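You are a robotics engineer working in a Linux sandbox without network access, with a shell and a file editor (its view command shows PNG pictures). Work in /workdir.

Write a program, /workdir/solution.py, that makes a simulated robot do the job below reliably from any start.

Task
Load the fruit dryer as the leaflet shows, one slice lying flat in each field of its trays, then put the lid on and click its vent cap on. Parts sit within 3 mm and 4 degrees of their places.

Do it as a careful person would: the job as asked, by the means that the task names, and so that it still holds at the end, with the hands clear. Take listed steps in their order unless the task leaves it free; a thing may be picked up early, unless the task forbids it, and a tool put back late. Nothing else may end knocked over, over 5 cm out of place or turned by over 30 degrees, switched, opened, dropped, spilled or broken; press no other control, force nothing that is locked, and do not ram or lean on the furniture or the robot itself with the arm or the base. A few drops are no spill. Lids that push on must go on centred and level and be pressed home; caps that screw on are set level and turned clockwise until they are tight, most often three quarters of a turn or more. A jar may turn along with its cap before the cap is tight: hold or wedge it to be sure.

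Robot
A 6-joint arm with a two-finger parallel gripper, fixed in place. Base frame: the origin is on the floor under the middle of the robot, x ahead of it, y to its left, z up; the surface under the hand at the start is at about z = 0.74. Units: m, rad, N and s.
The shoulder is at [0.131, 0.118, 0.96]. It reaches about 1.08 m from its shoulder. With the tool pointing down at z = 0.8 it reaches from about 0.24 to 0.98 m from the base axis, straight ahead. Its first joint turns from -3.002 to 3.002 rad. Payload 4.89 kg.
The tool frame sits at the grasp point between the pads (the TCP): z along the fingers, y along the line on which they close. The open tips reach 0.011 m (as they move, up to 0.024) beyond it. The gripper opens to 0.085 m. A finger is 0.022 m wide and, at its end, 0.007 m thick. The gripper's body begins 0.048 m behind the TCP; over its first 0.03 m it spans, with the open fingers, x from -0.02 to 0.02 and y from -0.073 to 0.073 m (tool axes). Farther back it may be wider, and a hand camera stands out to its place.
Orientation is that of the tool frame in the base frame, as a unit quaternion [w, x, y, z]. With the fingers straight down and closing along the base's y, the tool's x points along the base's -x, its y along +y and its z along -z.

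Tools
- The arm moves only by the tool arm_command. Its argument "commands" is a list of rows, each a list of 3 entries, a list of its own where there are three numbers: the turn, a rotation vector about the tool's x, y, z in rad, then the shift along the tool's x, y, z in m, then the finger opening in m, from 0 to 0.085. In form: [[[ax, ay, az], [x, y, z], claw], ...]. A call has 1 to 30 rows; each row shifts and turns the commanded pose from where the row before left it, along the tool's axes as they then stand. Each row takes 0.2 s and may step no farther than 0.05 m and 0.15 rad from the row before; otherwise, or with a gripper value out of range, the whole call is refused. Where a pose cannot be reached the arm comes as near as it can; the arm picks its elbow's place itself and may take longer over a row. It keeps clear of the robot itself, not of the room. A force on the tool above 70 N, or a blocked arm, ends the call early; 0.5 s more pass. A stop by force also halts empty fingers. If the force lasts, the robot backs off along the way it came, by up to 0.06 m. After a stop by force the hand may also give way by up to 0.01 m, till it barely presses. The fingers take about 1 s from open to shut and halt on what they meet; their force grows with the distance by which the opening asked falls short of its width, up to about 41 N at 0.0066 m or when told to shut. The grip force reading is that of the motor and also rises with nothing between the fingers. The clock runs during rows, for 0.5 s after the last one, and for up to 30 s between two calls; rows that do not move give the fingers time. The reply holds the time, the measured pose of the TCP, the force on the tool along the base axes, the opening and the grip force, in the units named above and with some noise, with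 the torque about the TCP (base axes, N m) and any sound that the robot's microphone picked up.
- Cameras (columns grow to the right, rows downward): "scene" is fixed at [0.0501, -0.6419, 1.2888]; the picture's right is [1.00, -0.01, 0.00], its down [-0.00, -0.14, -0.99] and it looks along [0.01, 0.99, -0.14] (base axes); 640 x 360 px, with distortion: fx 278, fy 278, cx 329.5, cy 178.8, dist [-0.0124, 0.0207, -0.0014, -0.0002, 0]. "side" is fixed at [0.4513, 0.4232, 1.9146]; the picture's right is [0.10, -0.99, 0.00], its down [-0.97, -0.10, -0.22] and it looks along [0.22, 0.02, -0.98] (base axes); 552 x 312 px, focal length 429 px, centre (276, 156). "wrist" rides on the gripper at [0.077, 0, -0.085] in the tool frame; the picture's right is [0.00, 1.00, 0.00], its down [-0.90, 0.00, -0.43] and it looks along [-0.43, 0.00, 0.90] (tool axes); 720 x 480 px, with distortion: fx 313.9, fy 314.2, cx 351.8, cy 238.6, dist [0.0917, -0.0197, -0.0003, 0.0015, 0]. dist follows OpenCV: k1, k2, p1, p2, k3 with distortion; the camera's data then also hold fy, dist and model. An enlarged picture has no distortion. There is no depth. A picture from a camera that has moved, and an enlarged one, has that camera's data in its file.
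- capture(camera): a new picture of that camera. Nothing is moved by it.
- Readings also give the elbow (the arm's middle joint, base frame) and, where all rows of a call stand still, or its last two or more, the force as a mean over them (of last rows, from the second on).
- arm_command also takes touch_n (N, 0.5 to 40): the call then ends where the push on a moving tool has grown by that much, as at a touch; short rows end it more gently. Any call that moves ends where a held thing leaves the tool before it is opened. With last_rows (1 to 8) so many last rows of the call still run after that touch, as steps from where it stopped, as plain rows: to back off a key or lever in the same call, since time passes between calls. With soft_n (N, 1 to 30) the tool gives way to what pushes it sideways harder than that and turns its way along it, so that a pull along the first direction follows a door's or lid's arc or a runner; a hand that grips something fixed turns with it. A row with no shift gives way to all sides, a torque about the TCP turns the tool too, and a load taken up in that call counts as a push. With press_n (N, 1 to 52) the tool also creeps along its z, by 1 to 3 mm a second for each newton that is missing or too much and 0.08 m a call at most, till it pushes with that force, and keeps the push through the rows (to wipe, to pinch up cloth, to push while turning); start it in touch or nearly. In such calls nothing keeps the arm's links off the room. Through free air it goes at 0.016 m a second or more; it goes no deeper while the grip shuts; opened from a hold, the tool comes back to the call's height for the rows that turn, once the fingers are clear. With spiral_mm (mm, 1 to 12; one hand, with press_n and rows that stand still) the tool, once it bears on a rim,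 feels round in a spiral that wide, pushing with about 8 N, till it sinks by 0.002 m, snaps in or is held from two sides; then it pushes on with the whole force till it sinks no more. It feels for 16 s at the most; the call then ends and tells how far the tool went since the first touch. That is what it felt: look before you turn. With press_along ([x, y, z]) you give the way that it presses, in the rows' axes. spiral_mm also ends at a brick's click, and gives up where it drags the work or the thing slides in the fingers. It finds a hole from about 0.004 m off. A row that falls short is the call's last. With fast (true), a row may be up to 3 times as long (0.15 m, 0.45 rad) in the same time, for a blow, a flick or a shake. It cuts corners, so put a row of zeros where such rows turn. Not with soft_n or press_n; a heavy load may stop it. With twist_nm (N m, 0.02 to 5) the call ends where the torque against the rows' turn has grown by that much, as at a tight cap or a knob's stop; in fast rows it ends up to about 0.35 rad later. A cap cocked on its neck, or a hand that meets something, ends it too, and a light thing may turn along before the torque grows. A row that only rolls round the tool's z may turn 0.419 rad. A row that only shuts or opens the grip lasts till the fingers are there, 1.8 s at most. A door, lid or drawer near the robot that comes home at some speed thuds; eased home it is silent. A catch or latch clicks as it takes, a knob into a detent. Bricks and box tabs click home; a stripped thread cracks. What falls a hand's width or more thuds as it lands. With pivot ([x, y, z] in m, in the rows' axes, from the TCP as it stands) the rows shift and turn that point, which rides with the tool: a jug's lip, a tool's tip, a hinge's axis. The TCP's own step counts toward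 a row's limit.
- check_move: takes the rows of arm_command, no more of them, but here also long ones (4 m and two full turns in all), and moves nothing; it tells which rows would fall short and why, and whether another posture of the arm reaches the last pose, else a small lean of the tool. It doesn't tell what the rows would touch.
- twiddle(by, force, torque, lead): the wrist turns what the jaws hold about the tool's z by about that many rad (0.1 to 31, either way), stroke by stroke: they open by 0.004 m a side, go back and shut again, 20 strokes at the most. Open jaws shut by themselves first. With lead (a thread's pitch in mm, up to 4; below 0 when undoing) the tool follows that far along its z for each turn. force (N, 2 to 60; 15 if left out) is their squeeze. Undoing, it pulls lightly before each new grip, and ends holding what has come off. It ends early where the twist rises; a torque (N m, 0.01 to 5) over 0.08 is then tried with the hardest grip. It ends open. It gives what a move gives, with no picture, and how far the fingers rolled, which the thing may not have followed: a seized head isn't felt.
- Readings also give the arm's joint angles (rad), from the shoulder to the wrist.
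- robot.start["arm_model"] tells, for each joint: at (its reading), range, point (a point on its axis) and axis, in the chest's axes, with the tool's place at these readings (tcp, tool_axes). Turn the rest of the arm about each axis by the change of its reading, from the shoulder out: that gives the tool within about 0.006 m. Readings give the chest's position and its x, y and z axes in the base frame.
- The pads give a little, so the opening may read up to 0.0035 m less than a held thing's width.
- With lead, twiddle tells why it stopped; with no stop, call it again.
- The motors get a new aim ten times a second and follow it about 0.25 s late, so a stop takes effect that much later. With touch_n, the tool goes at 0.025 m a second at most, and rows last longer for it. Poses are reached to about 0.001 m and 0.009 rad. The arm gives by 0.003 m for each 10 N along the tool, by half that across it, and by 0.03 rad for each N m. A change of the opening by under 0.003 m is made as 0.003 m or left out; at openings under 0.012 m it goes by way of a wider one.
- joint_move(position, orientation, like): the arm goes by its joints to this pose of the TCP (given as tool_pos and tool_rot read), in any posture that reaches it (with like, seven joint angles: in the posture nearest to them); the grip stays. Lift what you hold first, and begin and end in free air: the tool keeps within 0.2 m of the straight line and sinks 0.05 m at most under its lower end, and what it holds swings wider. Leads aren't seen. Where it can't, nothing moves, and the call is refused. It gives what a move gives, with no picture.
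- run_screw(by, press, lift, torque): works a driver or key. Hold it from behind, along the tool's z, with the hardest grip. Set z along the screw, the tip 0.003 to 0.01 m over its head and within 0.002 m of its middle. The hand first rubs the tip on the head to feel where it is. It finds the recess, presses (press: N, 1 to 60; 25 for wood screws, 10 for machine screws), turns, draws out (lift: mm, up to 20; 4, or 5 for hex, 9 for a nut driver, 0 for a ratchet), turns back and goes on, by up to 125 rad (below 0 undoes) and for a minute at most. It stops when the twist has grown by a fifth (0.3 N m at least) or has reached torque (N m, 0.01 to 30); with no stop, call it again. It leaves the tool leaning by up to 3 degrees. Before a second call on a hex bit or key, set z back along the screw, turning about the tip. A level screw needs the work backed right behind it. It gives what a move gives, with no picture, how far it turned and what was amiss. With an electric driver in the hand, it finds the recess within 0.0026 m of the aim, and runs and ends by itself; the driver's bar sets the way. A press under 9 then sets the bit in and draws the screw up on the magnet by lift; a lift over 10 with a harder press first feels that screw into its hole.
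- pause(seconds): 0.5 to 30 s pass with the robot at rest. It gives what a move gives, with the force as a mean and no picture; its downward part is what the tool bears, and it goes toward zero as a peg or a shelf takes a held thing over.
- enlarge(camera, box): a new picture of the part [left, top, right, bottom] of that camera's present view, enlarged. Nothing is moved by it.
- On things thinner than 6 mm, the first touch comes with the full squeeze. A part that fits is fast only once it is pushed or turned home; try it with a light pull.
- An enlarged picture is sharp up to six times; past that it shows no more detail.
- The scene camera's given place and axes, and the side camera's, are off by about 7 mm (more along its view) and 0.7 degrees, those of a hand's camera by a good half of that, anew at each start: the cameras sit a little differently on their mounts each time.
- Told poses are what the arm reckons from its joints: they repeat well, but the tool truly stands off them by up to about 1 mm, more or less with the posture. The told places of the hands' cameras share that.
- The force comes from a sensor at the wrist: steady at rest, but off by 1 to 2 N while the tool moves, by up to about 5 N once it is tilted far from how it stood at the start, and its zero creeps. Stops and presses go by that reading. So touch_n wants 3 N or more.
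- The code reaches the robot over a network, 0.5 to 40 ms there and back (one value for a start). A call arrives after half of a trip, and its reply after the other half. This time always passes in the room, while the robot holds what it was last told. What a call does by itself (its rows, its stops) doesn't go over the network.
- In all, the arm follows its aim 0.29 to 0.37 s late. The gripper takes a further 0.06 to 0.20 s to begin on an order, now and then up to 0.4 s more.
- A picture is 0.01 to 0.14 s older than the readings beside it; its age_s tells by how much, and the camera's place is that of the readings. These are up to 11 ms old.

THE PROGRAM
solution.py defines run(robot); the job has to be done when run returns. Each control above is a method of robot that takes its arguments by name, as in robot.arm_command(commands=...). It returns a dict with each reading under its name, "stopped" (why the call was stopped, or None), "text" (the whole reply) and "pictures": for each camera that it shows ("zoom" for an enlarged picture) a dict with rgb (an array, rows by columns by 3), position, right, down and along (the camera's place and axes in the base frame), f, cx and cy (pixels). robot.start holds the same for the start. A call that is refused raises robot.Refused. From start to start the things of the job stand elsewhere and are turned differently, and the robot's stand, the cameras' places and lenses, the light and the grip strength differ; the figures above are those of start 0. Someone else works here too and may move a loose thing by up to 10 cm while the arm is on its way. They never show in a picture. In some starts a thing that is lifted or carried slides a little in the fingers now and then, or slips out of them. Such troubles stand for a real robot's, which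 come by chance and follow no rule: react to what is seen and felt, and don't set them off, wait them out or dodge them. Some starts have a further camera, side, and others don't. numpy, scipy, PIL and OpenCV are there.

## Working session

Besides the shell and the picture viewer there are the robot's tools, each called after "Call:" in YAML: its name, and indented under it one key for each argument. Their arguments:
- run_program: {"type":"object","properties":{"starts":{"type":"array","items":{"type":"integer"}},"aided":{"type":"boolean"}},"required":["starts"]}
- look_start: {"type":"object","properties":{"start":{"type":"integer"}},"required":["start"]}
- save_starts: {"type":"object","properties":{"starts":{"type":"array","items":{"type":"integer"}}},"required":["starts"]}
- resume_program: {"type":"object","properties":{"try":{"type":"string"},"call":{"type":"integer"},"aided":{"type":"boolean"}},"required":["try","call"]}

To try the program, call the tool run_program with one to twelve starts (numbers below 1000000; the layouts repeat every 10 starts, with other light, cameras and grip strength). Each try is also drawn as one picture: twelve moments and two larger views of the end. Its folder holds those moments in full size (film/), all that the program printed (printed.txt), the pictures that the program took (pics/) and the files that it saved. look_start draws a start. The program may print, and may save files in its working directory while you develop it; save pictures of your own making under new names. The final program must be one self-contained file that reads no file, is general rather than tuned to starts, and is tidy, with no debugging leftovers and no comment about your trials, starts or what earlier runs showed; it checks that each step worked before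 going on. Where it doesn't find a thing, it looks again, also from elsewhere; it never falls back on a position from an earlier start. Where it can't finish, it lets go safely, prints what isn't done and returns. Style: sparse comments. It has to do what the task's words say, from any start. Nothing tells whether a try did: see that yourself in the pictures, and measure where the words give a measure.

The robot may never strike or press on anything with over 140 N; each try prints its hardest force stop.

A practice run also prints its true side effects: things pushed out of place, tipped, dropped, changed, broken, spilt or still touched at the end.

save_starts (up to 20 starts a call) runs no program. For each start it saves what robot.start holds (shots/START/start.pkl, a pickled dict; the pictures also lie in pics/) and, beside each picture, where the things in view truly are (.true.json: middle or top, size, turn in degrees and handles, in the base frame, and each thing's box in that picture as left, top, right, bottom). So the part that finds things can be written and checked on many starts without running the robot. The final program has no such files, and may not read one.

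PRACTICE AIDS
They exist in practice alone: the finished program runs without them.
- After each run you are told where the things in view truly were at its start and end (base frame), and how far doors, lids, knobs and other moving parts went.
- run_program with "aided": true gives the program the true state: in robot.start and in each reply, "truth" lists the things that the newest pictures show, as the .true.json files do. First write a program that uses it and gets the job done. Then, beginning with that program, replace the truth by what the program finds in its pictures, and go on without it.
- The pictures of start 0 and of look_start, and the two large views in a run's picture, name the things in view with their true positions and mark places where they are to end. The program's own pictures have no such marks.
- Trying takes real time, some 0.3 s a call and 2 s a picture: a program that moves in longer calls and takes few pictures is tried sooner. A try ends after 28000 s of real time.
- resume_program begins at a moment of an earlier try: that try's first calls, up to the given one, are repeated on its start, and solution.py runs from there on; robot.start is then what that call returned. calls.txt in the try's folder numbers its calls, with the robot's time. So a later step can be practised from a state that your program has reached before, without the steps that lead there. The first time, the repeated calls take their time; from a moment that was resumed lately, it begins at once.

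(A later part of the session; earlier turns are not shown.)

```bash
cd /workdir; cat src/g_job.py
```

```text
# ---------------------------------------------------------------- the hand

HELD = {'tray': np.array([0.005, 0.003, 0.004, 0.08, 0.08, 0.05]),
        'lid': np.array([0.005, 0.003, 0.004, 0.08, 0.08, 0.05]),
        'cap': np.array([0.005, 0.003, 0.004, 0.002, 0.002, 0.05]),
        **dict.fromkeys(SLICES, np.array([0.005, 0.005, 0.0002, 0.08, 0.08, 0.05]))}
MARGIN = 0.0015
LEANS = (-0.95, 0.3)
CAP_BY_FACES = KINDS['cap']._replace(thickness=CAP_HEIGHT, play=0.018)
TIPS = KINDS['cap']._replace(thickness=0.012, play=0.0)
TURNS = np.array(sorted(np.arange(-12, 12) * np.pi / 12, key=abs))
SIGHT = np.linspace(CAMERA_AT, (0.015, 0, 0), 25)


def upright(pose):
    """The same place and tilt, without any yaw."""
    axis = np.cross(UP, pose[:3, 2])
    return frame(pose[:3, 3], turn(axis * tilt_of(pose) / (np.linalg.norm(axis) + 1e-12)))


def grasp(kind, thing, yaw, lean):
    """The tool's pose that holds a thing, its finger tips just clear of what lies under them."""
    shape, rotation = KINDS[kind], pointing(yaw, lean)
    tips = shape.floor + MARGIN + 0.011 * abs(np.sin(lean))
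    back = tip_length(shape.thickness) - (shape.contact - tips) / np.cos(lean)
    return upright(thing) @ frame(shape.contact * UP - back * rotation[:, 2], rotation)


def pinch(kind, thing, yaw, lean, aside, depth):
    """The tool's pose that holds a round thing, the tips that deep past the middle of its rim."""
    shape, rotation = KINDS[kind], pointing(yaw, lean)
    offset = rotation @ (aside, 0, depth - tip_length(shape.thickness))
    return upright(thing) @ frame(shape.height / 2 * UP + offset, rotation)


def odd_grasps(kind, thing):
    """The tool's poses that hold a thing which lies askew, each with a cost."""
    if KINDS[kind].radius:
        for yaw, lean, aside, depth in product(TURNS, np.arange(-15, 15) * 0.2,
                                               (0, 0.006, -0.006), (0.007, 0.0045, 0.0025)):
            if kind == 'cap' or abs(lean) < 2:
                left = abs(lean - np.clip(lean, *LEANS))
                cost = 3 * left + 0.5 * abs(lean) + 60 * abs(aside) - 60 * depth
                yield cost, pinch(kind, thing, yaw, lean, aside, depth)
    else:
        own = yaw_of(np.linalg.inv(upright(thing)) @ thing)
        for yaw, lean in product(np.arange(0, 6, np.pi if kind == 'tray' else np.pi / 2), np.arange(-3, 3) * 0.15):
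            yield 2 * abs(lean), grasp(kind, thing, own + yaw, lean)


def face_grasps(cap):
    """The same for a cap that stands on its rim, held by its faces; it can then only be set on its rim again."""
    middle, axis = carry(cap, CAP_HEIGHT / 2 * UP), np.arctan2(cap[1, 2], cap[0, 2])
    for side, slew, lean, depth in product((-1, 1), np.arange(-5, 6) * 0.1,
                                           np.arange(-13, 14) * 0.08, (0.005, 0.0, -0.005, -0.01)):
        rotation = pointing(axis + side * np.pi / 2 + slew, lean)
        cost = 4 + 2 * abs(slew) - 60 * depth
        yield cost, frame(middle + (depth - tip_length(CAP_HEIGHT)) * rotation[:, 2], rotation)


def presses(cap):
    """The same for the finger tips' lowest edge on top of a cap that lies flat."""
    top, outward = carry(cap, CAP_HEIGHT / 2 * UP) + CAP_HEIGHT / 2 * UP, bearing_of(cap)
    corners = np.array(list(product((-0.011, 0.011), (-0.0125, 0.0125), [tip_length(TIPS.thickness)])))
    for aside, lean, roll, nearer in product(np.arange(-8, 9) * 0.15, np.arange(9) * 0.13, TURNS[::3], (0, 0.009)):
        rotation = pointing(outward + aside, lean) @ turn(roll * UP)
        tips = corners @ rotation.T
        edge = tips[tips[:, 2] < tips[:, 2].min() + 0.002].mean(0)
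        yield 200 * nearer, frame(top - nearer * heading(outward) - edge, rotation)


def diagonal(field, yaw):
    """The tool's yaw nearest to this one at which the open fingers fit into a field."""
    return yaw + min((wrap(yaw_of(field) + side * 0.82 - yaw, np.pi) for side in (-1, 1)), key=abs)


class Hand:
    """Takes, carries and sets down one thing at a time, and keeps note of one that went astray."""

    def __init__(self, arm, bench, random):
        self.arm, self.bench, self.random = arm, bench, random
        self.held = self.hold = self.span = self.stray = None
        self.fumbles, self.squeezes, self.balked = 0, 0, []

    @property
    def load(self):
        return self.arm.pose @ self.hold

    def holding(self):
        """Whether the thing is between the fingers. A slice is gripped too lightly to feel."""
        if self.held not in SLICES:
            return abs(self.arm.width - self.span) < (0.0015 if self.held == 'tray' else 0.004)
        if clearance(carry(self.arm.pose, SIGHT), self.bench.blocks()) < 0.002:
            return True
        view = self.bench.look()
        face = view.project(carry(self.load, rings((0.012, 0.016), [SLICE_HEIGHT / 2])))
        share = view.sample(np.float32(view.coloured(self.held)), face).mean()
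        return share > (0.3 if self.arm.reply['gripper_force'] > 0.15 else 0.7)

    def roomiest(self, shape, poses, blocks, enough, needed=-1.0, sight=SIGHT[:0]):
        """The index of the first pose within reach that leaves the hand enough room, else of the roomiest."""
        options = [(needed, 1)]
        hand = np.vstack([hand_points(shape.thickness), hand_points(shape.thickness + 2 * shape.play), sight])
        leaflet = Block(level(self.bench.base[:3, 3], self.bench.facing()) @ level((0.33, 0, 0)), 0.2, 1.0, 0.35)
        relief = self.bench.relief(LINK_RADIUS)
        for index, pose in enumerate(poses):
            if self.arm.reaches(pose, raised(pose, 0.06)) and relief.depth(self.arm.links(pose)).max() < -LINK_RADIUS:
                near = [block for block in blocks if apart(block.pose, pose) < 0.3] + [leaflet]
                options.append((min(clearance(carry(pose, hand), near), enough), -index))
                if options[-1][0] == enough:
                    break
        return None if max(options) is options[0] else -max(options)[1]

    def choose_grasp(self, kind, thing, postures):
        poses = [grasp(kind, thing, *posture) for posture in postures]
        index = self.roomiest(KINDS[kind], poses, self.bench.blocks_above(thing), 0.005, -0.001, SIGHT)
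        return None if index is None else postures[index]

    def hover(self, shape, pose):
        arm = self.arm
        arm.opening = shape.thickness + 2 * shape.play
        clear = self.bench.relief(0.004).depth(carry(pose, hand_points(arm.opening))).max() + 0.015
        arm.travel(arm.drawn_in(raised(pose, max(clear, 0.05 if shape.radius else 0.1))), self.bench.cruise)

    def close_on(self, kind, thing, shape):
        arm = self.arm
        if kind in SLICES:
            # The fruit bruises easily, so the grip only grows tighter where light ones have failed.
            first, enough = SOFT_GRIPS[kind]
            arm.grip_softly(shape.thickness + first - 0.0004 * np.clip(self.squeezes - 1, 0, 6), enough)
            self.squeezes += 1
        else:
            arm.grip(0.0)
        self.held, self.hold, self.span = kind, np.linalg.inv(arm.pose) @ thing, shape.thickness
        self.hold[1, 3] = -self.hold[1, 2] * shape.height / 2

    def take(self, kind, thing, postures):
        """Grips a loose thing where a last look shows it. Tells the pose that it has there."""
        arm, bench, shape = self.arm, self.bench, KINDS[kind]
        bench.forget(kind, thing)
        posture = self.choose_grasp(kind, thing, postures)
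        self.stray = kind, thing
        self.fumbles += 3 if posture is None else 1
        if posture is None:
            raise Mishap(f'the {kind} is hard to reach')
        yaw, lean = posture
        self.hover(shape, grasp(kind, thing, yaw, lean))
        view = bench.look()
        seen = measure(view, kind, thing, np.array([0.02, 0.02, 0.005, 0.01, 0.01, 0.1]), 0.01)
        if seen is None:
            raise Mishap(f'the {kind} is not where it was')
        if not shape.radius:
            yaw += wrap(yaw_of(seen) - yaw_of(thing))
        thing = level(seen[:3, 3], yaw if shape.radius else yaw_of(seen))
        pose = grasp(kind, thing, yaw, lean)
        if not shape.radius:
            arm.move(raised(pose, 0.04))
        if arm.lower(pose, 0.011 if kind in SLICES else 0.0) > 0.003:
            raise Mishap(f'the fingers met something above the {kind}')
        if kind in SLICES:
            # The finger tips have felt the height that the slice lies at, which places it along the line of sight.
            ground = carry(arm.pose, hand_points(arm.width))[:, 2].min() if arm.reply['stopped'] else seen[2, 3]
            sight = seen[:3, 3] + SLICE_HEIGHT * UP - view.pose[:3, 3]
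            thing = shifted(thing, sight * (ground - seen[2, 3]) / sight[2])
            arm.move(grasp(kind, thing, yaw, lean), step=0.004)
        elif arm.reply['stopped']:
            arm.move(raised(arm.aim, MARGIN))
        self.close_on(kind, thing, shape)
        if kind in SLICES:
            arm.lift(0.015)
        try:
            self.check_hold()
        except Mishap:
            self.held = None
            raise
        self.fumbles = 0
        if not shape.radius:
            bench.homes[kind].insert(0, thing)
        return thing

    def check_hold(self):
        """Measures how the thing lies in the fingers, and returns the view with it blanked out."""
        kind, view, expected = self.held, self.bench.look(), self.load
        seen = measure(view, kind, expected, HELD[kind], 0.01, held=True)
        if seen is None or (apart(seen, expected) > 0.005 if kind in SLICES else not self.holding()):
            raise Mishap(f'the {kind} does not lie in the fingers as it should')
        if KINDS[kind].radius:
            view.hide(carry(seen, body_of(kind)))
        if kind not in SLICES:
            self.hold = np.linalg.inv(view.tool) @ seen
        return view

    def route(self, goal):
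        """Poses that lead to above the goal, no higher than the hand and its load have to go."""
        arm, relief = self.arm, self.bench.relief(0.02)
        body = np.vstack([hand_points(arm.width), carry(self.hold, body_of(self.held))])
        line = [arm.aim] + arm.line(arm.aim, goal, 0.015)
        needs = np.array([pose[2, 3] + relief.depth(carry(pose, body)).max() + 0.016 for pose in line])
        heights = np.minimum(np.maximum.accumulate(needs), np.maximum.accumulate(needs[::-1])[::-1])
        heights = heights.max() - (heights.max() - np.maximum(heights[:-1], heights[1:])) // 0.02 * 0.02
        path = []
        for height, legs in groupby(range(len(heights)), heights.__getitem__):
            legs = list(legs)
            path += [at_height(line[index], height) for index in (legs[0], legs[-1] + 1)]
        return [arm.drawn_in(pose) for pose in path]

    def carry_over(self, goal, check):
        """Brings the tool above the goal; where the load seems to slip, it is checked first."""
        for _ in range(6):
            if self.arm.move(*self.route(goal), step=0.03):
                return
            if not self.arm.felt_slip:
                break
            check()
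        raise Mishap(f'the {self.held} could not be carried: {self.arm.reply["stopped"]}')

    def carry_to(self, target):
        self.carry_over(target @ np.linalg.inv(self.hold), self.check_hold)
        return self.check_hold()

    def lower_onto(self, target, beyond):
        """Lowers the held thing until it bears. Tells the height left over."""
        for _ in range(4):
            short = self.arm.lower(target @ np.linalg.inv(self.hold), beyond)
            if not self.arm.felt_slip or short < 0.001:
                break
            self.check_hold()
        return short

    def release(self, gap):
        self.arm.grip(self.span + gap)
        self.held = self.stray = None
        self.arm.lift(0.035)

    def withdraw(self, free_force):
        """Lets go of a slice in a field. A finger that bears on the tray backs off, or it would drag the tray up."""
        arm = self.arm
        arm.grip(max(self.span + 0.0047, arm.opening + 0.0035))
        self.held, self.stray, self.squeezes = None, None, 0
        eased = shifted(arm.aim, np.clip(0.00035 * (arm.force - free_force), -0.0008, 0.0008) * (1, 1, 0))
        arm.move(eased, eased @ level((0, 0, -0.012)), step=0.004)
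        arm.grip(arm.opening - 0.006)
        arm.lift(0.025)

    def set_down(self, target):
        soft, free_force = self.held in SLICES, self.arm.force
        if self.lower_onto(target, 0.001 if soft else 0.004) > 0.003:
            raise Mishap(f'the {self.held} caught on something')
        if soft:
            self.withdraw(free_force)
        else:
            self.release(0.014)

    def resting_pose(self):
        """The tool's pose that lays the held thing, as level as may be, on a free place that one came from."""
        kind, bench, body = self.held, self.bench, body_of(self.held)
        homes = bench.homes[kind]
        if kind in SLICES:
            homes = sorted((home for fruit in SLICES for home in bench.homes[fruit]),
                           key=lambda home: (apart(home, self.load) < 0.06, apart(home, self.load)))
        if kind == 'cap':
            homes = sorted(bench.homes['tray'], key=range_of)
        home = max(homes + [level((*self.load[:2, 3], bench.table), yaw_of(self.load))],
                   key=lambda pose: min(clearance(carry(pose, body), bench.blocks_above(pose)), 0.008))
        if not KINDS[kind].radius:
            return alike(home, self.load) @ np.linalg.inv(self.hold)
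        lean = np.clip(np.arctan2(-self.hold[0, 2], -self.hold[2, 2]), *LEANS)
        middle = carry(self.hold, KINDS[kind].height / 2 * UP)
        points = np.vstack([carry(self.hold, body), hand_points(self.arm.width)])
        yaw, poses = yaw_of(self.arm.aim) + np.pi, []
        for turned in TURNS:
            rotation = pointing(yaw + turned, lean)
            pose = frame(home[:3, 3] - rotation @ middle, rotation)
            poses.append(raised(pose, home[2, 3] - carry(pose, points)[:, 2].min()))
        index = self.roomiest(KINDS[kind], poses, bench.blocks_above(home), 0.005)
        if index is None:
            raise Mishap(f'there is no place for the {kind}')
        return poses[index]

    def check_grip(self):
        if not self.holding():
            raise Mishap(f'the {self.held} slipped out of the fingers')

    def put_back(self):
        kind, pose = self.held, self.resting_pose()
        self.carry_over(pose, self.check_grip)
        for _ in range(4):
            self.arm.lower(pose, 0.001 if kind in SLICES else 0.01)
            if not self.arm.felt_slip:
                break
        place = self.load
        self.release(0.014)
        self.stray = kind, place

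    def let_go(self):
        """Puts back what the hand holds, or else sets it down where it is, and lifts the hand clear."""
        arm, bench = self.arm, self.bench
        try:
            if self.held and self.holding():
                self.put_back()
< truncated lines 301-407 >
...     if kind == 'cap' and np.linalg.norm(off_neck) < 0.008 and tilt_of(thing) < 0.15:
                return
        elif bench.lies_free(kind, thing) and hand.fumbles < 3:
            return bench.loose[kind].append(level(thing[:3, 3], yaw_of(thing)))
        self.retrieve(kind, thing)

    def retrieve(self, kind, thing):
        """Moves a thing that lies askew, on others or out of the way toward a place where it lies free."""
        hand = self.hand
        hand.stray, hand.fumbles = (kind, thing), 0
        pose, shape = hand.way_to_free(kind, thing) or (None, None)
        if shape is TIPS:
            hand.drag(thing, pose)
        elif shape:
            hand.seize(kind, thing, pose, shape)
            hand.put_back()
        elif kind == 'cap' and 'lid' in self.bench.stack:
            self.rake(thing)
        else:
            raise Mishap(f'the {kind} is out of reach')

    def way_to_rake(self, cap, pull):
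        """The tool's pose on the lid, and its pose when a far corner of the lid hangs over the cap."""
        top, blocks = self.bench.top, self.bench.blocks()
        corners = [np.array([x, y, -0.01]) for x, y in product((-0.083, 0.083), (-0.047, 0.047))]
        corner = min(corners, key=lambda corner: pull @ top[:3, :3] @ corner)
        for lean, turned in product(np.arange(0, 0.72, 0.05), TURNS[:9]):
            lid = level(cap[:3, 3], yaw_of(top) + turned) @ level(-corner)
            goal = grasp('lid', lid, bearing_of(cap), lean)
            pose, swept = top @ np.linalg.inv(lid) @ goal, carry(lid, body_of('lid'))
            if self.arm.reaches(pose, goal) and clearance(np.vstack([swept, swept + pull]), blocks) > 0.015:
                return pose, goal
        raise Mishap('the cap is out of reach')

    def rake(self, thing):
        """Takes the lid off again, and with its rim draws in a cap that lies beyond the hand's reach."""
        arm, bench, hand = self.arm, self.bench, self.hand
        middle = carry(thing, CAP_HEIGHT / 2 * UP)
        cap = level(middle + (middle[2] - bench.table - CAP_HEIGHT) * UP)
        pull = -0.13 * heading(bearing_of(cap))
        bench.view_stack()
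        pose, goal = self.way_to_rake(cap, pull)
        hand.seize('lid', bench.top, pose, KINDS['lid'])
        bench.stack.pop()
        bench.loose['cap'], self.done = [cap], STEPS.index('put the lid on')
        hand.carry_over(goal, hand.check_grip)
        if arm.lower(goal) < 0.003:
            arm.move(shifted(goal, pull), step=0.008, touch_n=8)
            bench.loose['cap'] = [shifted(cap, 0.9 * pull)]
        hand.put_back()

    def next_loose(self, kind):
        thing = self.bench.hint(kind)
        if thing is None:
            aside = 0.08 * heading(self.random.uniform(0, 2 * np.pi))
            self.hand.stray = kind, shifted(self.bench.top, aside - 0.08 * heading(self.bench.facing()))
            raise Mishap(f'no {kind} is in sight')
        return thing

    def nearest_field(self, piece):
        return min(BACK_ROW + FRONT_ROW, key=lambda place: apart(piece, self.bench.field(place)))

    def slide_home(self, fruit, piece):
        """Slides a slice that fell into the tray toward its field, if that is free. Tells whether it is."""
        bench, place = self.bench, self.nearest_field(piece)
        field = bench.field(place)
        if LEAFLET[len(bench.stack) - 1][place] != fruit or any(apart(field, other) < 0.02 for _, other in bench.laid):
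            return False
        if tilt_of(piece) < 0.07 and abs(piece[2, 3] - field[2, 3]) < 0.003:
            bench.laid.append((fruit, level((*piece[:2, 3], field[2, 3]))))
            return True
        if tilt_of(piece) > 0.7 or self.nudges[place] > 2:
            return False
        self.hand.stray = fruit, piece
        self.nudge(fruit, piece, place)
        return True

    def seated(self, pose):
        seat = self.bench.seat(len(self.bench.stack))
        return abs(pose[2, 3] - seat[2, 3]) < 0.002 and tilt_of(pose) < 0.015 and apart(pose, seat) < 0.01

    def add_to_stack(self, kind):
        self.bench.stack.append(kind)
        self.bench.laid, self.nudges = [], Counter()
        self.done += 1

    def postures(self, kind, thing, leans=(0.0, 0.1, 0.2)):
        """Yaws and leans for a tray or the lid, the same on the table as on the dryer."""
        seat, postures = self.bench.seat(len(self.bench.stack)), []
        for lean, side in product(leans, (0, 1)):
            turned = (np.pi / 2 if kind == 'lid' else np.pi) + side * np.pi
            pose = grasp(kind, seat, yaw_of(seat) + turned, lean)
            if self.arm.reaches(pose, raised(pose, 0.03)):
                postures.append((yaw_of(alike(thing, seat)) + turned, lean))
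        return postures

    def way_near(self, tray, blocks):
        """Two shifts, one after the other, that bring a tray to where the hand reaches its middle."""
        rim = carry(tray, outline(0, 0, ANY)[::3, :3])
        shifts = [np.array([x, y, 0]) for x, y in product(np.arange(-0.3, 0.1, 0.01), repeat=2)]
        for shift in sorted(shifts, key=np.linalg.norm):
            goal = shifted(tray, shift)
            if any(self.arm.reaches(raised(grasp('tray', goal, *posture), 0.13))
                   for posture in self.postures('tray', goal, [0])):
                for corner in (shift / 2, shift * (1, 0, 0), shift * (0, 1, 0)):
                    way = np.vstack([np.linspace(shift, corner, 8), np.linspace(corner, 0, 8)])
                    if all(clearance(rim + step, blocks) > min(0.2 * np.linalg.norm(step) - 0.002, 0.008)
                           for step in way):
                        return corner, shift
        raise Mishap('there is no room to draw the tray near')

    def wall_grasp(self, tray, shifts, blocks):
        """The tool's pose on a wall of a tray, within reach after each of the shifts too."""
        along, across = HALF_LENGTH - WALL_WIDTH / 2, HALF_WIDTH - WALL_WIDTH / 2
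        spots = [(x, y, 0) for x, y in product((0.06, -0.06, 0.085, -0.085), (across, -across))]
        spots += [(x, y, np.pi / 2) for x, y in product((along, -along), (0.04, -0.04))]
        poses = [grasp('tray', tray @ level((x, y, 0.002)), yaw_of(tray) + yaw + side, sign * lean)
                 for lean, sign, (x, y, yaw), side in product(np.arange(0, 0.7, 0.15), (1, -1), spots, (0, np.pi))]
        poses = [pose @ frame((0, 0, 0), turn((cant, 0, 0))) for cant in (0, 0.12, -0.12) for pose in poses]
        poses = [pose for pose in poses if all(self.arm.reaches(shifted(pose, shift)) for shift in shifts)]
        index = self.hand.roomiest(KINDS['tray'], poses, blocks, 0.005, 0.0)
        if index is None:
            raise Mishap('the tray is out of reach')
        return poses[index]

    def draw_near(self, tray):
        """Pulls a tray by a wall to a free place where the hand reaches its middle."""
        arm, bench = self.arm, self.bench
        seen = measure(bench.look_at(tray[:3, 3], 0.3, bearing_of(tray)), 'tray', tray, LYING, 0.01)
        bench.forget('tray', tray)
        self.hand.stray = 'tray', tray
        if seen is None:
            raise Mishap('the tray is not where it was')
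        blocks = bench.blocks_above(seen)
        shifts = self.way_near(seen, blocks)
        pose, goal = self.wall_grasp(seen, shifts, blocks), shifted(seen, shifts[-1])
        arm.opening = 0.025
        arm.travel(raised(pose, 0.05), bench.cruise)
        if arm.lower(pose) > 0.004:
            raise Mishap('the fingers met something above the tray')
        arm.grip(0.0)
        if abs(arm.width - WALL_WIDTH) > 0.003:
            raise Mishap('the fingers missed the tray')
        arm.move(*(shifted(pose, shift) for shift in shifts), step=0.015)
        arm.grip(0.025)
        self.hand.stray = None
        bench.loose['tray'].append(goal)
        return goal

    def stack_up(self, kind):
        """Sets a tray or the lid on the dryer."""
        bench, hand = self.bench, self.hand
        thing = self.next_loose(kind)
        poses = [raised(grasp(kind, thing, *posture), 0.06) for posture in self.postures(kind, thing)]
        if kind == 'tray' and not any(map(self.arm.reaches, poses)):
            thing = self.draw_near(thing)
        thing = hand.take(kind, thing, self.postures(kind, thing))
        seat = alike(bench.seat(len(bench.stack)), thing)
        hand.carry_to(seat)
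        hand.set_down(seat)
        hand.stray = kind, seat
        seen = measure(bench.look_at(raised(seat, TRAY_PITCH)[:3, 3], 0.24, bench.facing()), kind, seat, LOOSE)
        if seen is None or not self.seated(seen):
            raise Mishap(f'the {kind} is not seated')
        hand.stray = None
        self.add_to_stack(kind)

    def field_posture(self, fruit, field):
        """The diagonal of a field along which the fingers fit, and the lean that reaches it."""
        yaw = diagonal(field, bearing_of(field))
        for lean in np.arange(0, 0.5, 0.04):
            if self.arm.reaches(raised(grasp(fruit, field, yaw, lean), 0.05)):
                return yaw, lean
        raise Mishap('a field of the tray is out of reach')

    def lay(self, fruit, place):
        """Lays a slice in a field of the topmost tray."""
        bench, hand = self.bench, self.hand
        yaw, lean = self.field_posture(fruit, bench.field(place))
        turns = sorted(np.arange(-7, 8) * 0.25, key=abs)
        hand.take(fruit, self.next_loose(fruit), [(yaw + bench.askew + each, lean) for each in turns])
        bench.follow_stack(hand.carry_to(level(bench.field(place)[:3, 3], yaw)), anywhere=False)
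        field = bench.field(place)
        hand.set_down(level(field[:3, 3], diagonal(field, yaw)))
        self.nudges[place] = 0

    def nudge(self, fruit, piece, place):
        """Slides a slice to the middle of its field with the finger tips on its top."""
        arm, field = self.arm, self.bench.field(place)
        self.nudges[place] += 1
        rotation = pointing(*self.field_posture(fruit, field))
        top = carry(piece, SLICE_HEIGHT * UP)
        tips = top + (0.011 * abs(rotation[2, 0]) + 0.02 * np.sin(tilt_of(piece))) * UP
        pose = frame(tips - tip_length(0.028) * rotation[:, 2], rotation)
        shift = (field[:3, 3] - top) * (1, 1, 0)
        arm.opening = 0.028
        arm.travel(raised(pose, 0.03), self.bench.cruise)
        if abs(arm.lower(pose, 0.006)) < 0.005:
            if tilt_of(piece) < 0.04 and piece[2, 3] < field[2, 3] + 0.002:
                arm.move(raised(arm.aim, -0.0006), shifted(raised(arm.aim, -0.0006), shift), step=0.001, touch_n=7)
            else:
                arm.move(shifted(arm.aim, shift), step=0.001, press_n=3.0)
        arm.lift(0.04)

    def fill(self, view, wanted):
        """Does the next thing that the topmost tray needs. Tells whether it needed nothing."""
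        bench, vacant = self.bench, dict(wanted)
        bench.note_laid(view)
        for fruit, piece in bench.laid:
            place = self.nearest_field(piece)
            belongs = vacant.pop(place, None) == fruit
            if belongs and apart(piece, bench.field(place)) < 0.0014 + 0.0002 * min(self.nudges[place], 4):
                continue
            bench.laid = [entry for entry in bench.laid if entry[1] is not piece]
            if belongs and self.nudges[place] < 6:
                self.nudge(fruit, piece, place)
            else:
                self.retrieve(fruit, piece)
            return False
        for place, fruit in product(vacant, set(wanted.values())):
            floor = view.project(carry(bench.field(place), rings((0.012, 0.02, 0.027), [SLICE_HEIGHT])))
            if view.sample(np.float32(view.coloured(fruit)), floor).mean() > 0.3:
                self.hand.stray = fruit, bench.field(place)
                raise Mishap(f'a slice of {fruit} does not lie flat')
        if vacant:
            place = max(vacant, key=lambda place: apart(bench.field(place), self.next_loose(vacant[place])))
            self.lay(vacant[place], place)
        return not vacant

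    def close_vent(self, view):
        bench = self.bench
        cap = measure(view, 'cap', raised(bench.top, GLASS_TOP + 0.002), HELD['cap'])
        if cap is None or apart(cap, bench.top) > 0.003:
            self.done, self.pressed = STEPS.index('put the cap on'), False
            self.put_cap()
        elif not self.pressed:
            self.done = STEPS.index('click the cap home')
            self.press_cap()
        else:
            self.done = len(STEPS)

    def put_cap(self):
        arm, bench, hand = self.arm, self.bench, self.hand
        cap = self.next_loose('cap')
        # Far out, the hand leans with its camera on top, clear of the table.
        postures = [(bearing_of(cap) + aside + np.pi * (lean > 0.3), -lean if lean > 0.3 else lean)
                    for lean in np.arange(0, 1.15, 0.05) for aside in TURNS]
        cap = hand.take('cap', cap, postures)
        yaw = yaw_of(cap) + bearing_of(bench.top) - bearing_of(cap)
        necks = [level(raised(bench.top, GLASS_TOP)[:3, 3], yaw + turned) for turned in TURNS]
        neck = max(necks, key=lambda neck: arm.reaches(raised(neck @ np.linalg.inv(hand.hold), 0.05)))
        hand.carry_to(neck)
        arm.heard_snap = False
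        if hand.lower_onto(neck, 0.003) > 0.008 and hand.holding():
            arm.feel_in(8)
        self.pressed = arm.heard_snap
        if not self.pressed and not (hand.holding() and hand.load[2, 3] < neck[2, 3] + 0.008):
            raise Mishap('the cap did not go onto the neck')
        hand.release(0.016)

    def press_cap(self):
        arm, bench = self.arm, self.bench
        height = GLASS_TOP + CAP_HEIGHT + 0.002 + tip_length(0.012)
        pose = frame(bench.top[:3, 3] + height * UP, pointing(bench.facing()))
        arm.opening = 0.012
        arm.travel(raised(pose, 0.03), bench.cruise)
        if arm.lower(pose, 0.004) < 0.008:
            for force in (12, 30):
                if not arm.heard_snap:
                    arm.move(raised(arm.aim, -0.015), step=0.0008, touch_n=force)
        self.pressed = arm.heard_snap or arm.pose[2, 3] < pose[2, 3] + 0.002
        arm.lift(0.04)
        if not self.pressed:
            self.hand.stray = 'cap', raised(bench.top, GLASS_TOP)
            raise Mishap('the cap does not go home')


def run(robot):
    job, best, idle = Job(robot), (0, 0), 0
    while job.done < len(STEPS) and idle < 25:
        try:
            job.advance()
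        except (Mishap, ValueError) as mishap:
            print(f'Looking again: {mishap}')
            job.hand.let_go()
            job.bench.askew = job.random.uniform(-0.25, 0.25)
        progress = job.done, len(job.bench.laid)
        best, idle = max(best, progress), 0 if progress > best else idle + 1
    if job.done < len(STEPS):
        job.hand.let_go()
        print('Not done: ' + ', '.join(STEPS[job.done:]))
    else:
        print('The dryer is loaded and closed; its cap', 'clicked.' if job.arm.heard_snap else 'is at its full depth.')
```

```bash
cd /workdir; sed -n 294,410p src/g_job.py
```

```text
    def let_go(self):
        """Puts back what the hand holds, or else sets it down where it is, and lifts the hand clear."""
        arm, bench = self.arm, self.bench
        try:
            if self.held and self.holding():
                self.put_back()
        except Mishap:
            if self.holding():
                arm.lower(raised(arm.aim, bench.relief().depth(carry(self.load, body_of(self.held))).max()), 0.005)
        if self.held:
            self.stray, self.held = (self.held, self.load), None
        if arm.opening < 0.06 and arm.aim[2, 3] < bench.cruise:
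            arm.grip(np.clip(arm.width + 0.005, 0.013, OPEN))
        arm.lift(max(bench.cruise - arm.aim[2, 3], 0))
        arm.grip(OPEN)

    def cheapest(self, ways, thing, needed):
        """The best pose with room enough, and the shape that the jaws meet there. What has balked costs more."""
        balked = np.array([pose[:3, 1] for pose in self.balked if apart(pose, thing) < 0.03] + [0 * UP])
        blocks = self.bench.blocks() + [Block(level((*thing[:2, 3], self.bench.table)), 1.0, 1.0, 0.0)]
        choices = []
        for shape, grasps in ways:
            options = [(cost + np.arccos(-pose[2, 2]) + 2 * (np.abs(balked @ pose[:3, 1]) > 0.94).sum()
                        + self.random.uniform(0, 0.3), pose) for cost, pose in grasps(thing) if pose[2, 2] < -0.5]
            options.sort(key=lambda option: option[0])
            index = self.roomiest(shape, [pose for _, pose in options], blocks, 0.002, needed)
            if index is not None:
                choices.append((*options[index], shape))
        return min(choices, key=lambda choice: choice[0])[1:] if choices else None

    def way_to_free(self, kind, thing):
        """For a thing that lies badly, if within reach. Where room is scarce, a cap is dragged or the jaws open less."""
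        ways = [(KINDS[kind], partial(odd_grasps, kind))]
        if kind == 'cap' and abs(thing[2, 2]) < 0.3:
            ways.append((CAP_BY_FACES, face_grasps))
        choice = self.cheapest(ways, thing, 0.001)
        if not choice and kind == 'cap' and abs(thing[2, 2]) > 0.85 and self.random.random() < 0.8:
            choice = self.cheapest([(TIPS, presses)], thing, 0.001)
        narrow = [(shape._replace(play=shape.play / 2), grasps) for shape, grasps in ways]
        return choice or self.cheapest(narrow, thing, -0.008)

    def go_down(self, kind, pose, shape, beyond=0.0):
        self.balked.append(pose)
        self.hover(shape, pose)
        if self.arm.lower(pose, beyond) > 0.005:
            raise Mishap(f'the fingers met something above the {kind}')

    def seize(self, kind, thing, pose, shape):
        """Grips a thing from that pose, by touch alone."""
        self.go_down(kind, pose, shape)
        self.close_on(kind, thing, shape)
        if not self.holding():
            self.held = None
            raise Mishap(f'the fingers missed the {kind}')
        self.balked.pop()

    def drag(self, cap, pose):
        """Drags the cap under the finger tips toward the robot and away from what it lies against."""
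        def gain(shift):
            goal = shifted(cap, shift)
            return min(clearance(carry(goal, body_of('cap')), self.bench.blocks()), 0.06) - range_of(goal)

        arm, shift = self.arm, max(rings([0.05], [0]), key=gain)
        self.go_down('cap', pose, TIPS, 0.008)
        pressed = raised(arm.aim, -0.001)
        arm.move(pressed, shifted(pressed, shift), step=0.003, touch_n=15)
        arm.lift(0.04)
        self.stray = 'cap', shifted(cap, shift)


# ---------------------------------------------------------------- the job

STEPS = ['find the dryer', 'set the first tray', 'fill it', 'set the second tray', 'fill it',
         'put the lid on', 'put the cap on', 'click the cap home']


class Job:
    def __init__(self, robot):
        self.arm = Arm(robot)
        self.bench = Bench(robot, self.arm)
        self.random = np.random.default_rng(0)
        self.hand = Hand(self.arm, self.bench, self.random)
        self.done, self.nudges, self.pressed = 0, Counter(), False

    def advance(self):
        """Looks at how things stand, and does what comes next."""
        bench = self.bench
        if not self.done:
            bench.find_base()
            bench.survey()
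            self.done = 1
        elif self.hand.stray:
            self.recover(*self.hand.stray)
        else:
            view, parts = bench.view_stack(), len(bench.stack)
            if 'lid' in bench.stack:
                self.close_vent(view)
            elif not parts or self.fill(view, LEAFLET[parts - 1]):
                self.done = 2 * parts + 1
                self.stack_up('tray' if parts < len(LEAFLET) else 'lid')

    def recover(self, kind, near):
        """Finds a thing that went astray, and brings it to lie flat and free again."""
        bench, hand, shape = self.bench, self.hand, KINDS[kind]
        hand.stray = None
        thing = bench.find_stray(kind, near)
        if not shape.radius and self.seated(thing):
            return self.add_to_stack(kind)
        if bench.on_stack(thing):
            if kind in SLICES and bench.stack[-1:] == ['tray'] and self.slide_home(kind, thing):
                return
            off_neck = change_to(thing, raised(bench.top, GLASS_TOP))[:3]
            if kind == 'cap' and np.linalg.norm(off_neck) < 0.008 and tilt_of(thing) < 0.15:
                return
        elif bench.lies_free(kind, thing) and hand.fumbles < 3:
            return bench.loose[kind].append(level(thing[:3, 3], yaw_of(thing)))
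```

Call:
resume_program:
  try: "048_start19"
  call: 100

```text
start 19: the program ran to its end; ended at 364 s after 75 calls; force stops 0; side effects: none; picture: runs/049_start19/film.png
truly, at the start (base frame, m): fruit dryer base middle [0.763, 0.455, 0.771], turned -90.0 degrees; drying tray middle [0.555, 0.718, 0.756], turned -92.0 degrees; pineapple ring middle [0.777, 0.241, 0.757], turned -93.0 degrees; pineapple ring middle [0.689, 0.161, 0.757], turned -26.0 degrees; pineapple ring middle [0.517, 0.086, 0.757], turned 41.0 degrees; pineapple ring middle [0.768, 0.073, 0.757], turned 108.0 degrees; pineapple ring middle [0.609, 0.249, 0.757], turned 175.0 degrees; pineapple ring middle [0.521, 0.17, 0.757], turned -118.0 degrees; drying tray middle [0.767, 0.71, 0.756], turned -90.0 degrees; orange slice middle [0.684, 0.077, 0.757], turned -93.0 degrees; orange slice middle [0.525, 0.254, 0.757], turned -26.0 degrees; orange slice middle [0.773, 0.157, 0.757], turned 41.0 degrees; kiwi slice middle [0.693, 0.245, 0.757], turned 108.0 degrees; kiwi slice middle [0.6, 0.081, 0.757], turned 175.0 degrees; kiwi slice middle [0.605, 0.165, 0.757], turned -118.0 degrees; dryer lid middle [0.565, 0.439, 0.758], turned -97.0 degrees
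truly, at the end (base frame, m): fruit dryer base middle [0.763, 0.455, 0.771], turned -90.0 degrees; drying tray middle [0.768, 0.455, 0.814], turned -90.0 degrees; pineapple ring middle [0.777, 0.241, 0.757], turned -93.0 degrees; pineapple ring middle [0.689, 0.161, 0.757], turned -26.0 degrees; pineapple ring middle [0.517, 0.086, 0.757], turned 41.0 degrees; pineapple ring middle [0.768, 0.073, 0.757], turned 108.0 degrees; pineapple ring middle [0.609, 0.249, 0.757], turned 175.0 degrees; pineapple ring middle [0.521, 0.17, 0.757], turned -118.0 degrees; drying tray middle [0.768, 0.455, 0.842], turned -90.0 degrees; orange slice middle [0.684, 0.077, 0.757], turned -93.0 degrees; orange slice middle [0.525, 0.254, 0.757], turned -26.0 degrees; orange slice middle [0.773, 0.157, 0.757], turned 41.0 degrees; kiwi slice middle [0.693, 0.245, 0.757], turned 108.0 degrees; kiwi slice middle [0.6, 0.081, 0.757], turned 175.0 degrees; kiwi slice middle [0.605, 0.165, 0.757], turned -118.0 degrees; dryer lid middle [0.768, 0.456, 0.872], turned -90.0 degrees
Looking again: the cap is hard to reach
The dryer is loaded and closed; its cap clicked.
calls {'pic': 25, 'call': 75} real 230 cpu 31
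```

View /workdir/runs/049_start19/film.png

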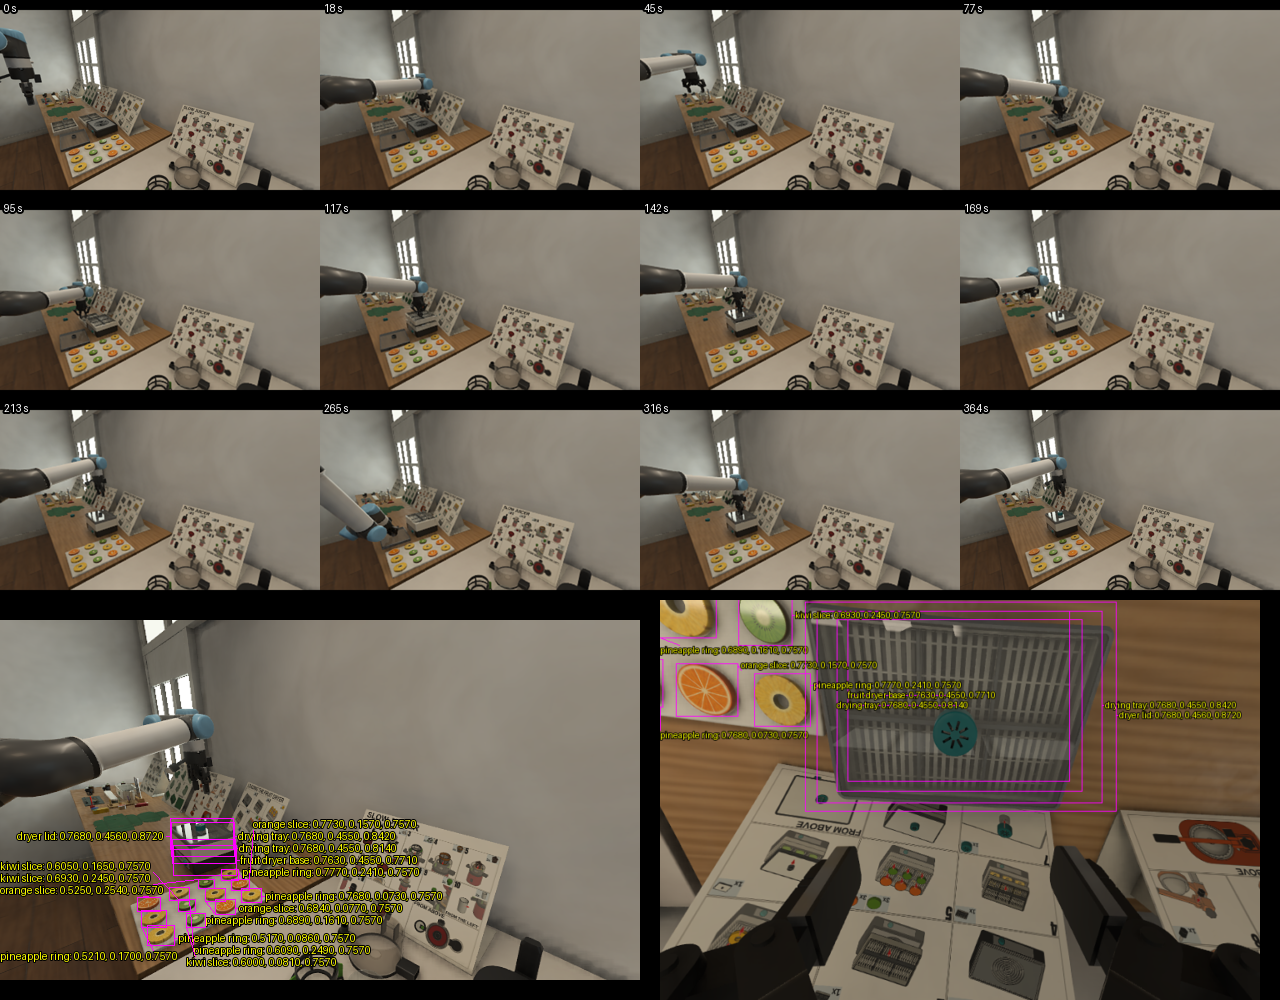

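```bash
cd /workdir; ls runs/049_start19 | head -50; cat runs/049_start19/log.txt | cut -c1-200 | head -150
```

```text
calls.txt
film
film.png
h001.pkl
h006.pkl
h011.pkl
log.txt
m001.pkl
m002.pkl
m003.pkl
m004.pkl
m005.pkl
m006.pkl
m007.pkl
m008.pkl
m009.pkl
m010.pkl
m011.pkl
m012.pkl
m013.pkl
m014.pkl
m015.pkl
m016.pkl
m017.pkl
m018.pkl
m019.pkl
m020.pkl
m021.pkl
m022.pkl
m023.pkl
m024.pkl
m025.pkl
p001.pkl
p002.pkl
p003.pkl
p004.pkl
p005.pkl
p006.pkl
p007.pkl
p008.pkl
p009.pkl
p010.pkl
p011.pkl
p012.pkl
p013.pkl
p014.pkl
p015.pkl
p016.pkl
p017.pkl
p018.pkl
> recover  cap [0.6648 0.9645 0.7395 y9.3 t0.0]
  > find_stray  cap [0.6648 0.9645 0.7395 y9.3 t0.0]
    #1 t195.0 n5 [0.6985, 0.7797, 0.9471] F [0.3, -0.5, 0.8] w 0.0853 0.1
    #2 PIC 1
    #3 t197.7 n9 [0.5882, 0.8526, 0.9963] F [0.7, -0.5, 1.2] w 0.0853 0.2
    #4 PIC 2
    #5 t199.5 n5 [0.5179, 0.894, 0.9737] F [1.0, -0.5, 1.7] w 0.0853 0.1
    #6 PIC 3
    #7 t202.2 n5 [0.5879, 0.8533, 0.9959] F [0.7, 0.1, 0.7] w 0.0853 0.1
    #8 PIC 4
    HUNT cap [1, 2, 3, 4] [0.6647 0.9643 0.7397 y-30.2 t1.8] 1.5361124395654144 marks [[0.74, 0.73, 0.73, 0.73], [0.64, 0.68, 0.67, 0.73]] truth  cpu 6
  < find_stray = [0.6647 0.9643 0.7397 y-30.2 t1.8]
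  > lies_free  cap [0.6647 0.9643 0.7397 y-30.2 t1.8]
  < lies_free = True
> view_stack 
  #9 t212.7 n11 [0.7907, 0.4546, 1.0374] F [0.2, -0.3, 0.6] w 0.0853 0.0
  #10 PIC 5
  > follow_stack  V5
    fit V5 1136 [0.7688 0.4549 0.8534 y-90.1 t0.0] -> [0.7690 0.4550 0.8532 y-90.1 t0.0] sup 0.94 sp 0.10
  < follow_stack = True
< view_stack = V5
> close_vent  V5
  fit V5 120 [0.7690 0.4550 0.8734 y-90.1 t0.0] -> [0.7690 0.4550 0.8734 y-90.1 t0.0] sup 0.00 sp inf
  fit V5 120 [0.7690 0.4550 0.8734 y-90.1 t0.0] -> [0.7657 0.4562 0.8742 y-90.1 t0.0] sup 0.11 sp 0.54
  > put_cap 
    > next_loose  cap
    < next_loose = [0.6647 0.9643 0.7397 y-30.2 t0.0]
    > take  cap [0.6647 0.9643 0.7397 y-30.2 t0.0] ((0.9673 0.0000) (0.7055 0.0000) (1.2291 0.0000))
    ! take Mishap('the cap is hard to reach')
  ! put_cap Mishap('the cap is hard to reach')
! close_vent Mishap('the cap is hard to reach')
> let_go 
  #11 t213.8 n1 [0.7907, 0.4547, 1.0375] F [-0.1, 0.1, 0.4] w 0.0853 0.1
  #12 t214.8 n1 [0.7907, 0.4547, 1.0375] F [-0.1, -0.1, 0.4] w 0.0853 0.0
> recover  cap [0.6647 0.9643 0.7397 y-30.2 t0.0]
  > find_stray  cap [0.6647 0.9643 0.7397 y-30.2 t0.0]
    #13 t218.1 n13 [0.6627, 0.81, 0.9825] F [-0.2, -0.7, 1.0] w 0.0853 0.1
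    #14 PIC 6
    #15 t219.9 n5 [0.5959, 0.8477, 0.9969] F [0.4, -0.7, 1.0] w 0.0853 0.0
    #16 PIC 7
    #17 t221.8 n5 [0.5308, 0.8885, 0.9819] F [0.7, -0.4, 1.3] w 0.0853 0.0
    #18 PIC 8
    #19 t224.5 n5 [0.5951, 0.848, 0.9962] F [0.2, -0.5, 1.1] w 0.0853 0.0
    #20 PIC 9
    HUNT cap [6, 7, 8, 9] [0.6648 0.9647 0.7397 y107.1 t1.4] 1.6002596141448686 marks [[0.74, 0.73, 0.74, 0.72], [0.67, 0.64, 0.64, 0.77]] truth  cpu 6
  < find_stray = [0.6648 0.9647 0.7397 y107.1 t1.4]
  > lies_free  cap [0.6648 0.9647 0.7397 y107.1 t1.4]
  < lies_free = True
  > retrieve  cap [0.6648 0.9647 0.7397 y107.1 t1.4]
    > way_to_free  cap [0.6648 0.9647 0.7397 y107.1 t1.4]
    > rake  [0.6648 0.9647 0.7397 y107.1 t1.4]
      > view_stack 
        #21 t236.0 n11 [0.7918, 0.4565, 1.0381] F [0.4, -0.4, 0.6] w 0.0853 0.0
        #22 PIC 10
        > follow_stack  V10
          fit V10 1136 [0.7690 0.4550 0.8534 y-90.1 t0.0] -> [0.7688 0.4549 0.8533 y-90.1 t0.0] sup 0.89 sp 0.10
        < follow_stack = True
      < view_stack = V10
      > way_to_rake  [0.6649 0.9649 0.7399 y0.0 t0.0] [-0.0738, -0.107, -0.0]
      < way_to_rake = ([0.7622 0.4452 0.8985 y-124.6 t145.6] [0.6111 0.8724 0.7950 y-124.6 t145.6])
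      > seize  lid [0.7688 0.4549 0.8534 y-90.1 t0.0] [0.7622 0.4452 0.8985 y-124.6 t145.6] (~ ~ 0.6000)
        > go_down  lid [0.7622 0.4452 0.8985 y-124.6 t145.6] (~ ~ 0.6000)
          #23 t239.1 n11 [0.7622, 0.4455, 0.9991] F [0.5, 0.1, 1.4] w 0.0465 0.1
            #24 t244.6 n24 [0.7615, 0.4445, 0.8992] F [0.0, -0.1, 1.2] w 0.0465 0.1
          < lower  [0.7622 0.4452 0.8985 y-124.6 t145.6] 0.0000 = 0.0007
        > close_on  lid [0.7688 0.4549 0.8534 y-90.1 t0.0] (~ ~ 0.6000)
          #25 t246.2 n1 [0.7615, 0.4446, 0.8992] F [0.0, -0.3, 1.6] w 0.0275 29.3
        > holding 
        < holding = True
      #26 t251.7 n24 [0.6101, 0.8722, 0.8412] F [0.6, -0.6, -0.6] w 0.0275 29.9
        #27 t255.0 n13 [0.6108, 0.8722, 0.7962] F [0.1, -0.3, -0.7] w 0.0275 29.4
      < lower  [0.6111 0.8724 0.7950 y-124.6 t145.6] = 0.0012
      #28 t261.0 n17 [0.5369, 0.7653, 0.796] F [0.4, 0.2, -0.3] w 0.0275 29.2
      > put_back 
        > resting_pose 
        < resting_pose = [0.5601 0.4302 0.7852 y-128.4 t145.8]
        #29 t265.4 n18 [0.5594, 0.43, 0.8013] F [0.4, 0.0, -0.6] w 0.0275 29.8
          #30 t268.3 n17 [0.5599, 0.4306, 0.7853] F [-0.1, -0.8, 1.7] w 0.0275 29.9 stopped in row 12: the force on the tool changed by as much as was asked; the commanded pose now lies on the r
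        < lower  [0.5601 0.4302 0.7852 y-128.4 t145.8] 0.0100 = 0.0001
        > release  0.0140
          #31 t269.6 n1 [0.5599, 0.4306, 0.7853] F [0.4, -0.9, 1.2] w 0.042 0.1
          #32 t271.1 n4 [0.56, 0.4303, 0.8203] F [0.5, -0.3, 0.9] w 0.042 0.1
> recover  lid [0.5679 0.4405 0.7395 y-93.9 t0.2]
  > find_stray  lid [0.5679 0.4405 0.7395 y-93.9 t0.2]
    #33 t274.7 n14 [0.6144, 0.3479, 1.1008] F [0.0, -0.2, -0.1] w 0.042 0.0
    #34 PIC 11
    #35 t277.7 n11 [0.4915, 0.3716, 1.1011] F [1.2, -0.1, 0.8] w 0.042 0.0
    #36 PIC 12
    #37 t280.7 n11 [0.4821, 0.4967, 1.1012] F [0.7, -0.5, 1.0] w 0.042 0.0
    #38 PIC 13
    #39 t283.7 n11 [0.6114, 0.4796, 1.1127] F [-0.4, 0.2, -0.1] w 0.042 0.0
    #40 PIC 14
    HUNT lid [11, 12, 13, 14] [0.5690 0.4401 0.7383 y-94.0 t0.5] 0.78651545005519 marks [[0.79, 0.78, 0.78, 0.76], [0.0, 0.0, 0.0, 0.0]] truth  cpu 14
  < find_stray = [0.5690 0.4401 0.7383 y-94.0 t0.5]
  > lies_free  lid [0.5690 0.4401 0.7383 y-94.0 t0.5]
  < lies_free = True
> view_stack 
  #41 t299.5 n7 [0.7902, 0.4562, 1.0092] F [0.3, 0.2, 0.7] w 0.0853 0.0
  #42 PIC 15
  > follow_stack  V15
    fit V15 1134 [0.7688 0.4549 0.8254 y-90.1 t0.0] -> [0.7692 0.4550 0.8252 y-90.1 t0.0] sup 0.93 sp 0.09
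  < follow_stack = True
< view_stack = V15
> fill  V15 
  > note_laid  V15
< fill = True
> stack_up  lid
  > next_loose  lid
  < next_loose = [0.5690 0.4401 0.7383 y-94.0 t0.0]
  > take  lid [0.5690 0.4401 0.7383 y-94.0 t0.0] ((-0.0703 0.0000) (3.0713 0.0000) (-0.0703 0.1000))
    #43 t302.3 n9 [0.5691, 0.4404, 0.8814] F [0.2, -0.3, 0.7] w 0.046 0.0
    #44 PIC 16
    fit V16 1136 [0.5690 0.4401 0.7383 y-94.0 t0.0] -> [0.5685 0.4401 0.7392 y-93.9 t0.1] sup 1.00 sp 0.10
    #45 t303.7 n3 [0.5684, 0.4395, 0.8222] F [0.1, 0.1, 0.2] w 0.046 0.1
      #46 t306.9 n12 [0.5687, 0.4398, 0.7821] F [0.2, -0.5, 0.3] w 0.046 0.0
    < lower  [0.5685 0.4401 0.7821 y176.1 t180.0] 0.0000 = 0.0000
    > close_on  lid [0.5685 0.4401 0.7392 y-93.9 t0.0] (~ ~ 0.6000)
      #47 t308.8 n1 [0.5687, 0.4401, 0.7826] F [-0.2, -0.4, 1.8] w 0.028 29.3
    > check_hold 
      #48 PIC 17
      fit V17 1136 [0.5685 0.4400 0.7392 y-93.9 t0.0] -> [0.5687 0.4394 0.7396 y-93.9 t0.1] sup 0.98 sp 0.09
      > holding 
      < holding = True
    < check_hold = V17
  < take = [0.5685 0.4401 0.7392 y-93.9 t0.0]
  > carry_to  [0.7692 0.4550 0.8534 y-90.1 t0.0]
    #49 t312.4 n14 [0.7687, 0.456, 0.9176] F [0.3, 0.2, -1.7] w 0.028 29.5
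    > check_hold 
      #50 PIC 18
      fit V18 1136 [0.7687 0.4554 0.8746 y-90.2 t0.3] -> [0.7686 0.4551 0.8746 y-90.1 t0.1] sup 0.86 sp 0.11
      > holding 
      < holding = True
    < check_hold = V18
  < carry_to = V18
  > set_down  [0.7692 0.4550 0.8534 y-90.1 t0.0]
    > lower_onto  [0.7692 0.4550 0.8534 y-90.1 t0.0] 0.0040
        #51 t315.8 n14 [0.7693, 0.4563, 0.8967] F [-0.4, -0.7, 1.2] w 0.028 29.8 stopped in row 14: the force on the tool changed by as much as was asked; the commanded pose now lies on the r
      < lower  [0.7693 0.4560 0.8964 y179.8 t179.8] 0.0040 = 0.0003
    < lower_onto = 0.0003
    > release  0.0140
      #52 t316.9 n1 [0.7693, 0.4563, 0.8967] F [0.3, -0.4, 0.5] w 0.0425 0.1
      #53 t318.4 n4 [0.7689, 0.4561, 0.9315] F [1.2, 0.2, -0.2] w 0.0425 0.0
  #54 t320.0 n4 [0.7906, 0.4562, 1.0326] F [-0.1, 0.1, -0.3] w 0.0425 0.1
  #55 PIC 19
  fit V19 1136 [0.7692 0.4550 0.8534 y-90.1 t0.0] -> [0.7690 0.4555 0.8531 y-90.1 t0.1] sup 0.89 sp 0.12
  > add_to_stack  lid
> view_stack 
  #56 t321.9 n2 [0.7911, 0.4568, 1.0372] F [0.4, 0.0, -0.2] w 0.0853 0.0
  #57 PIC 20
  > follow_stack  V20
```

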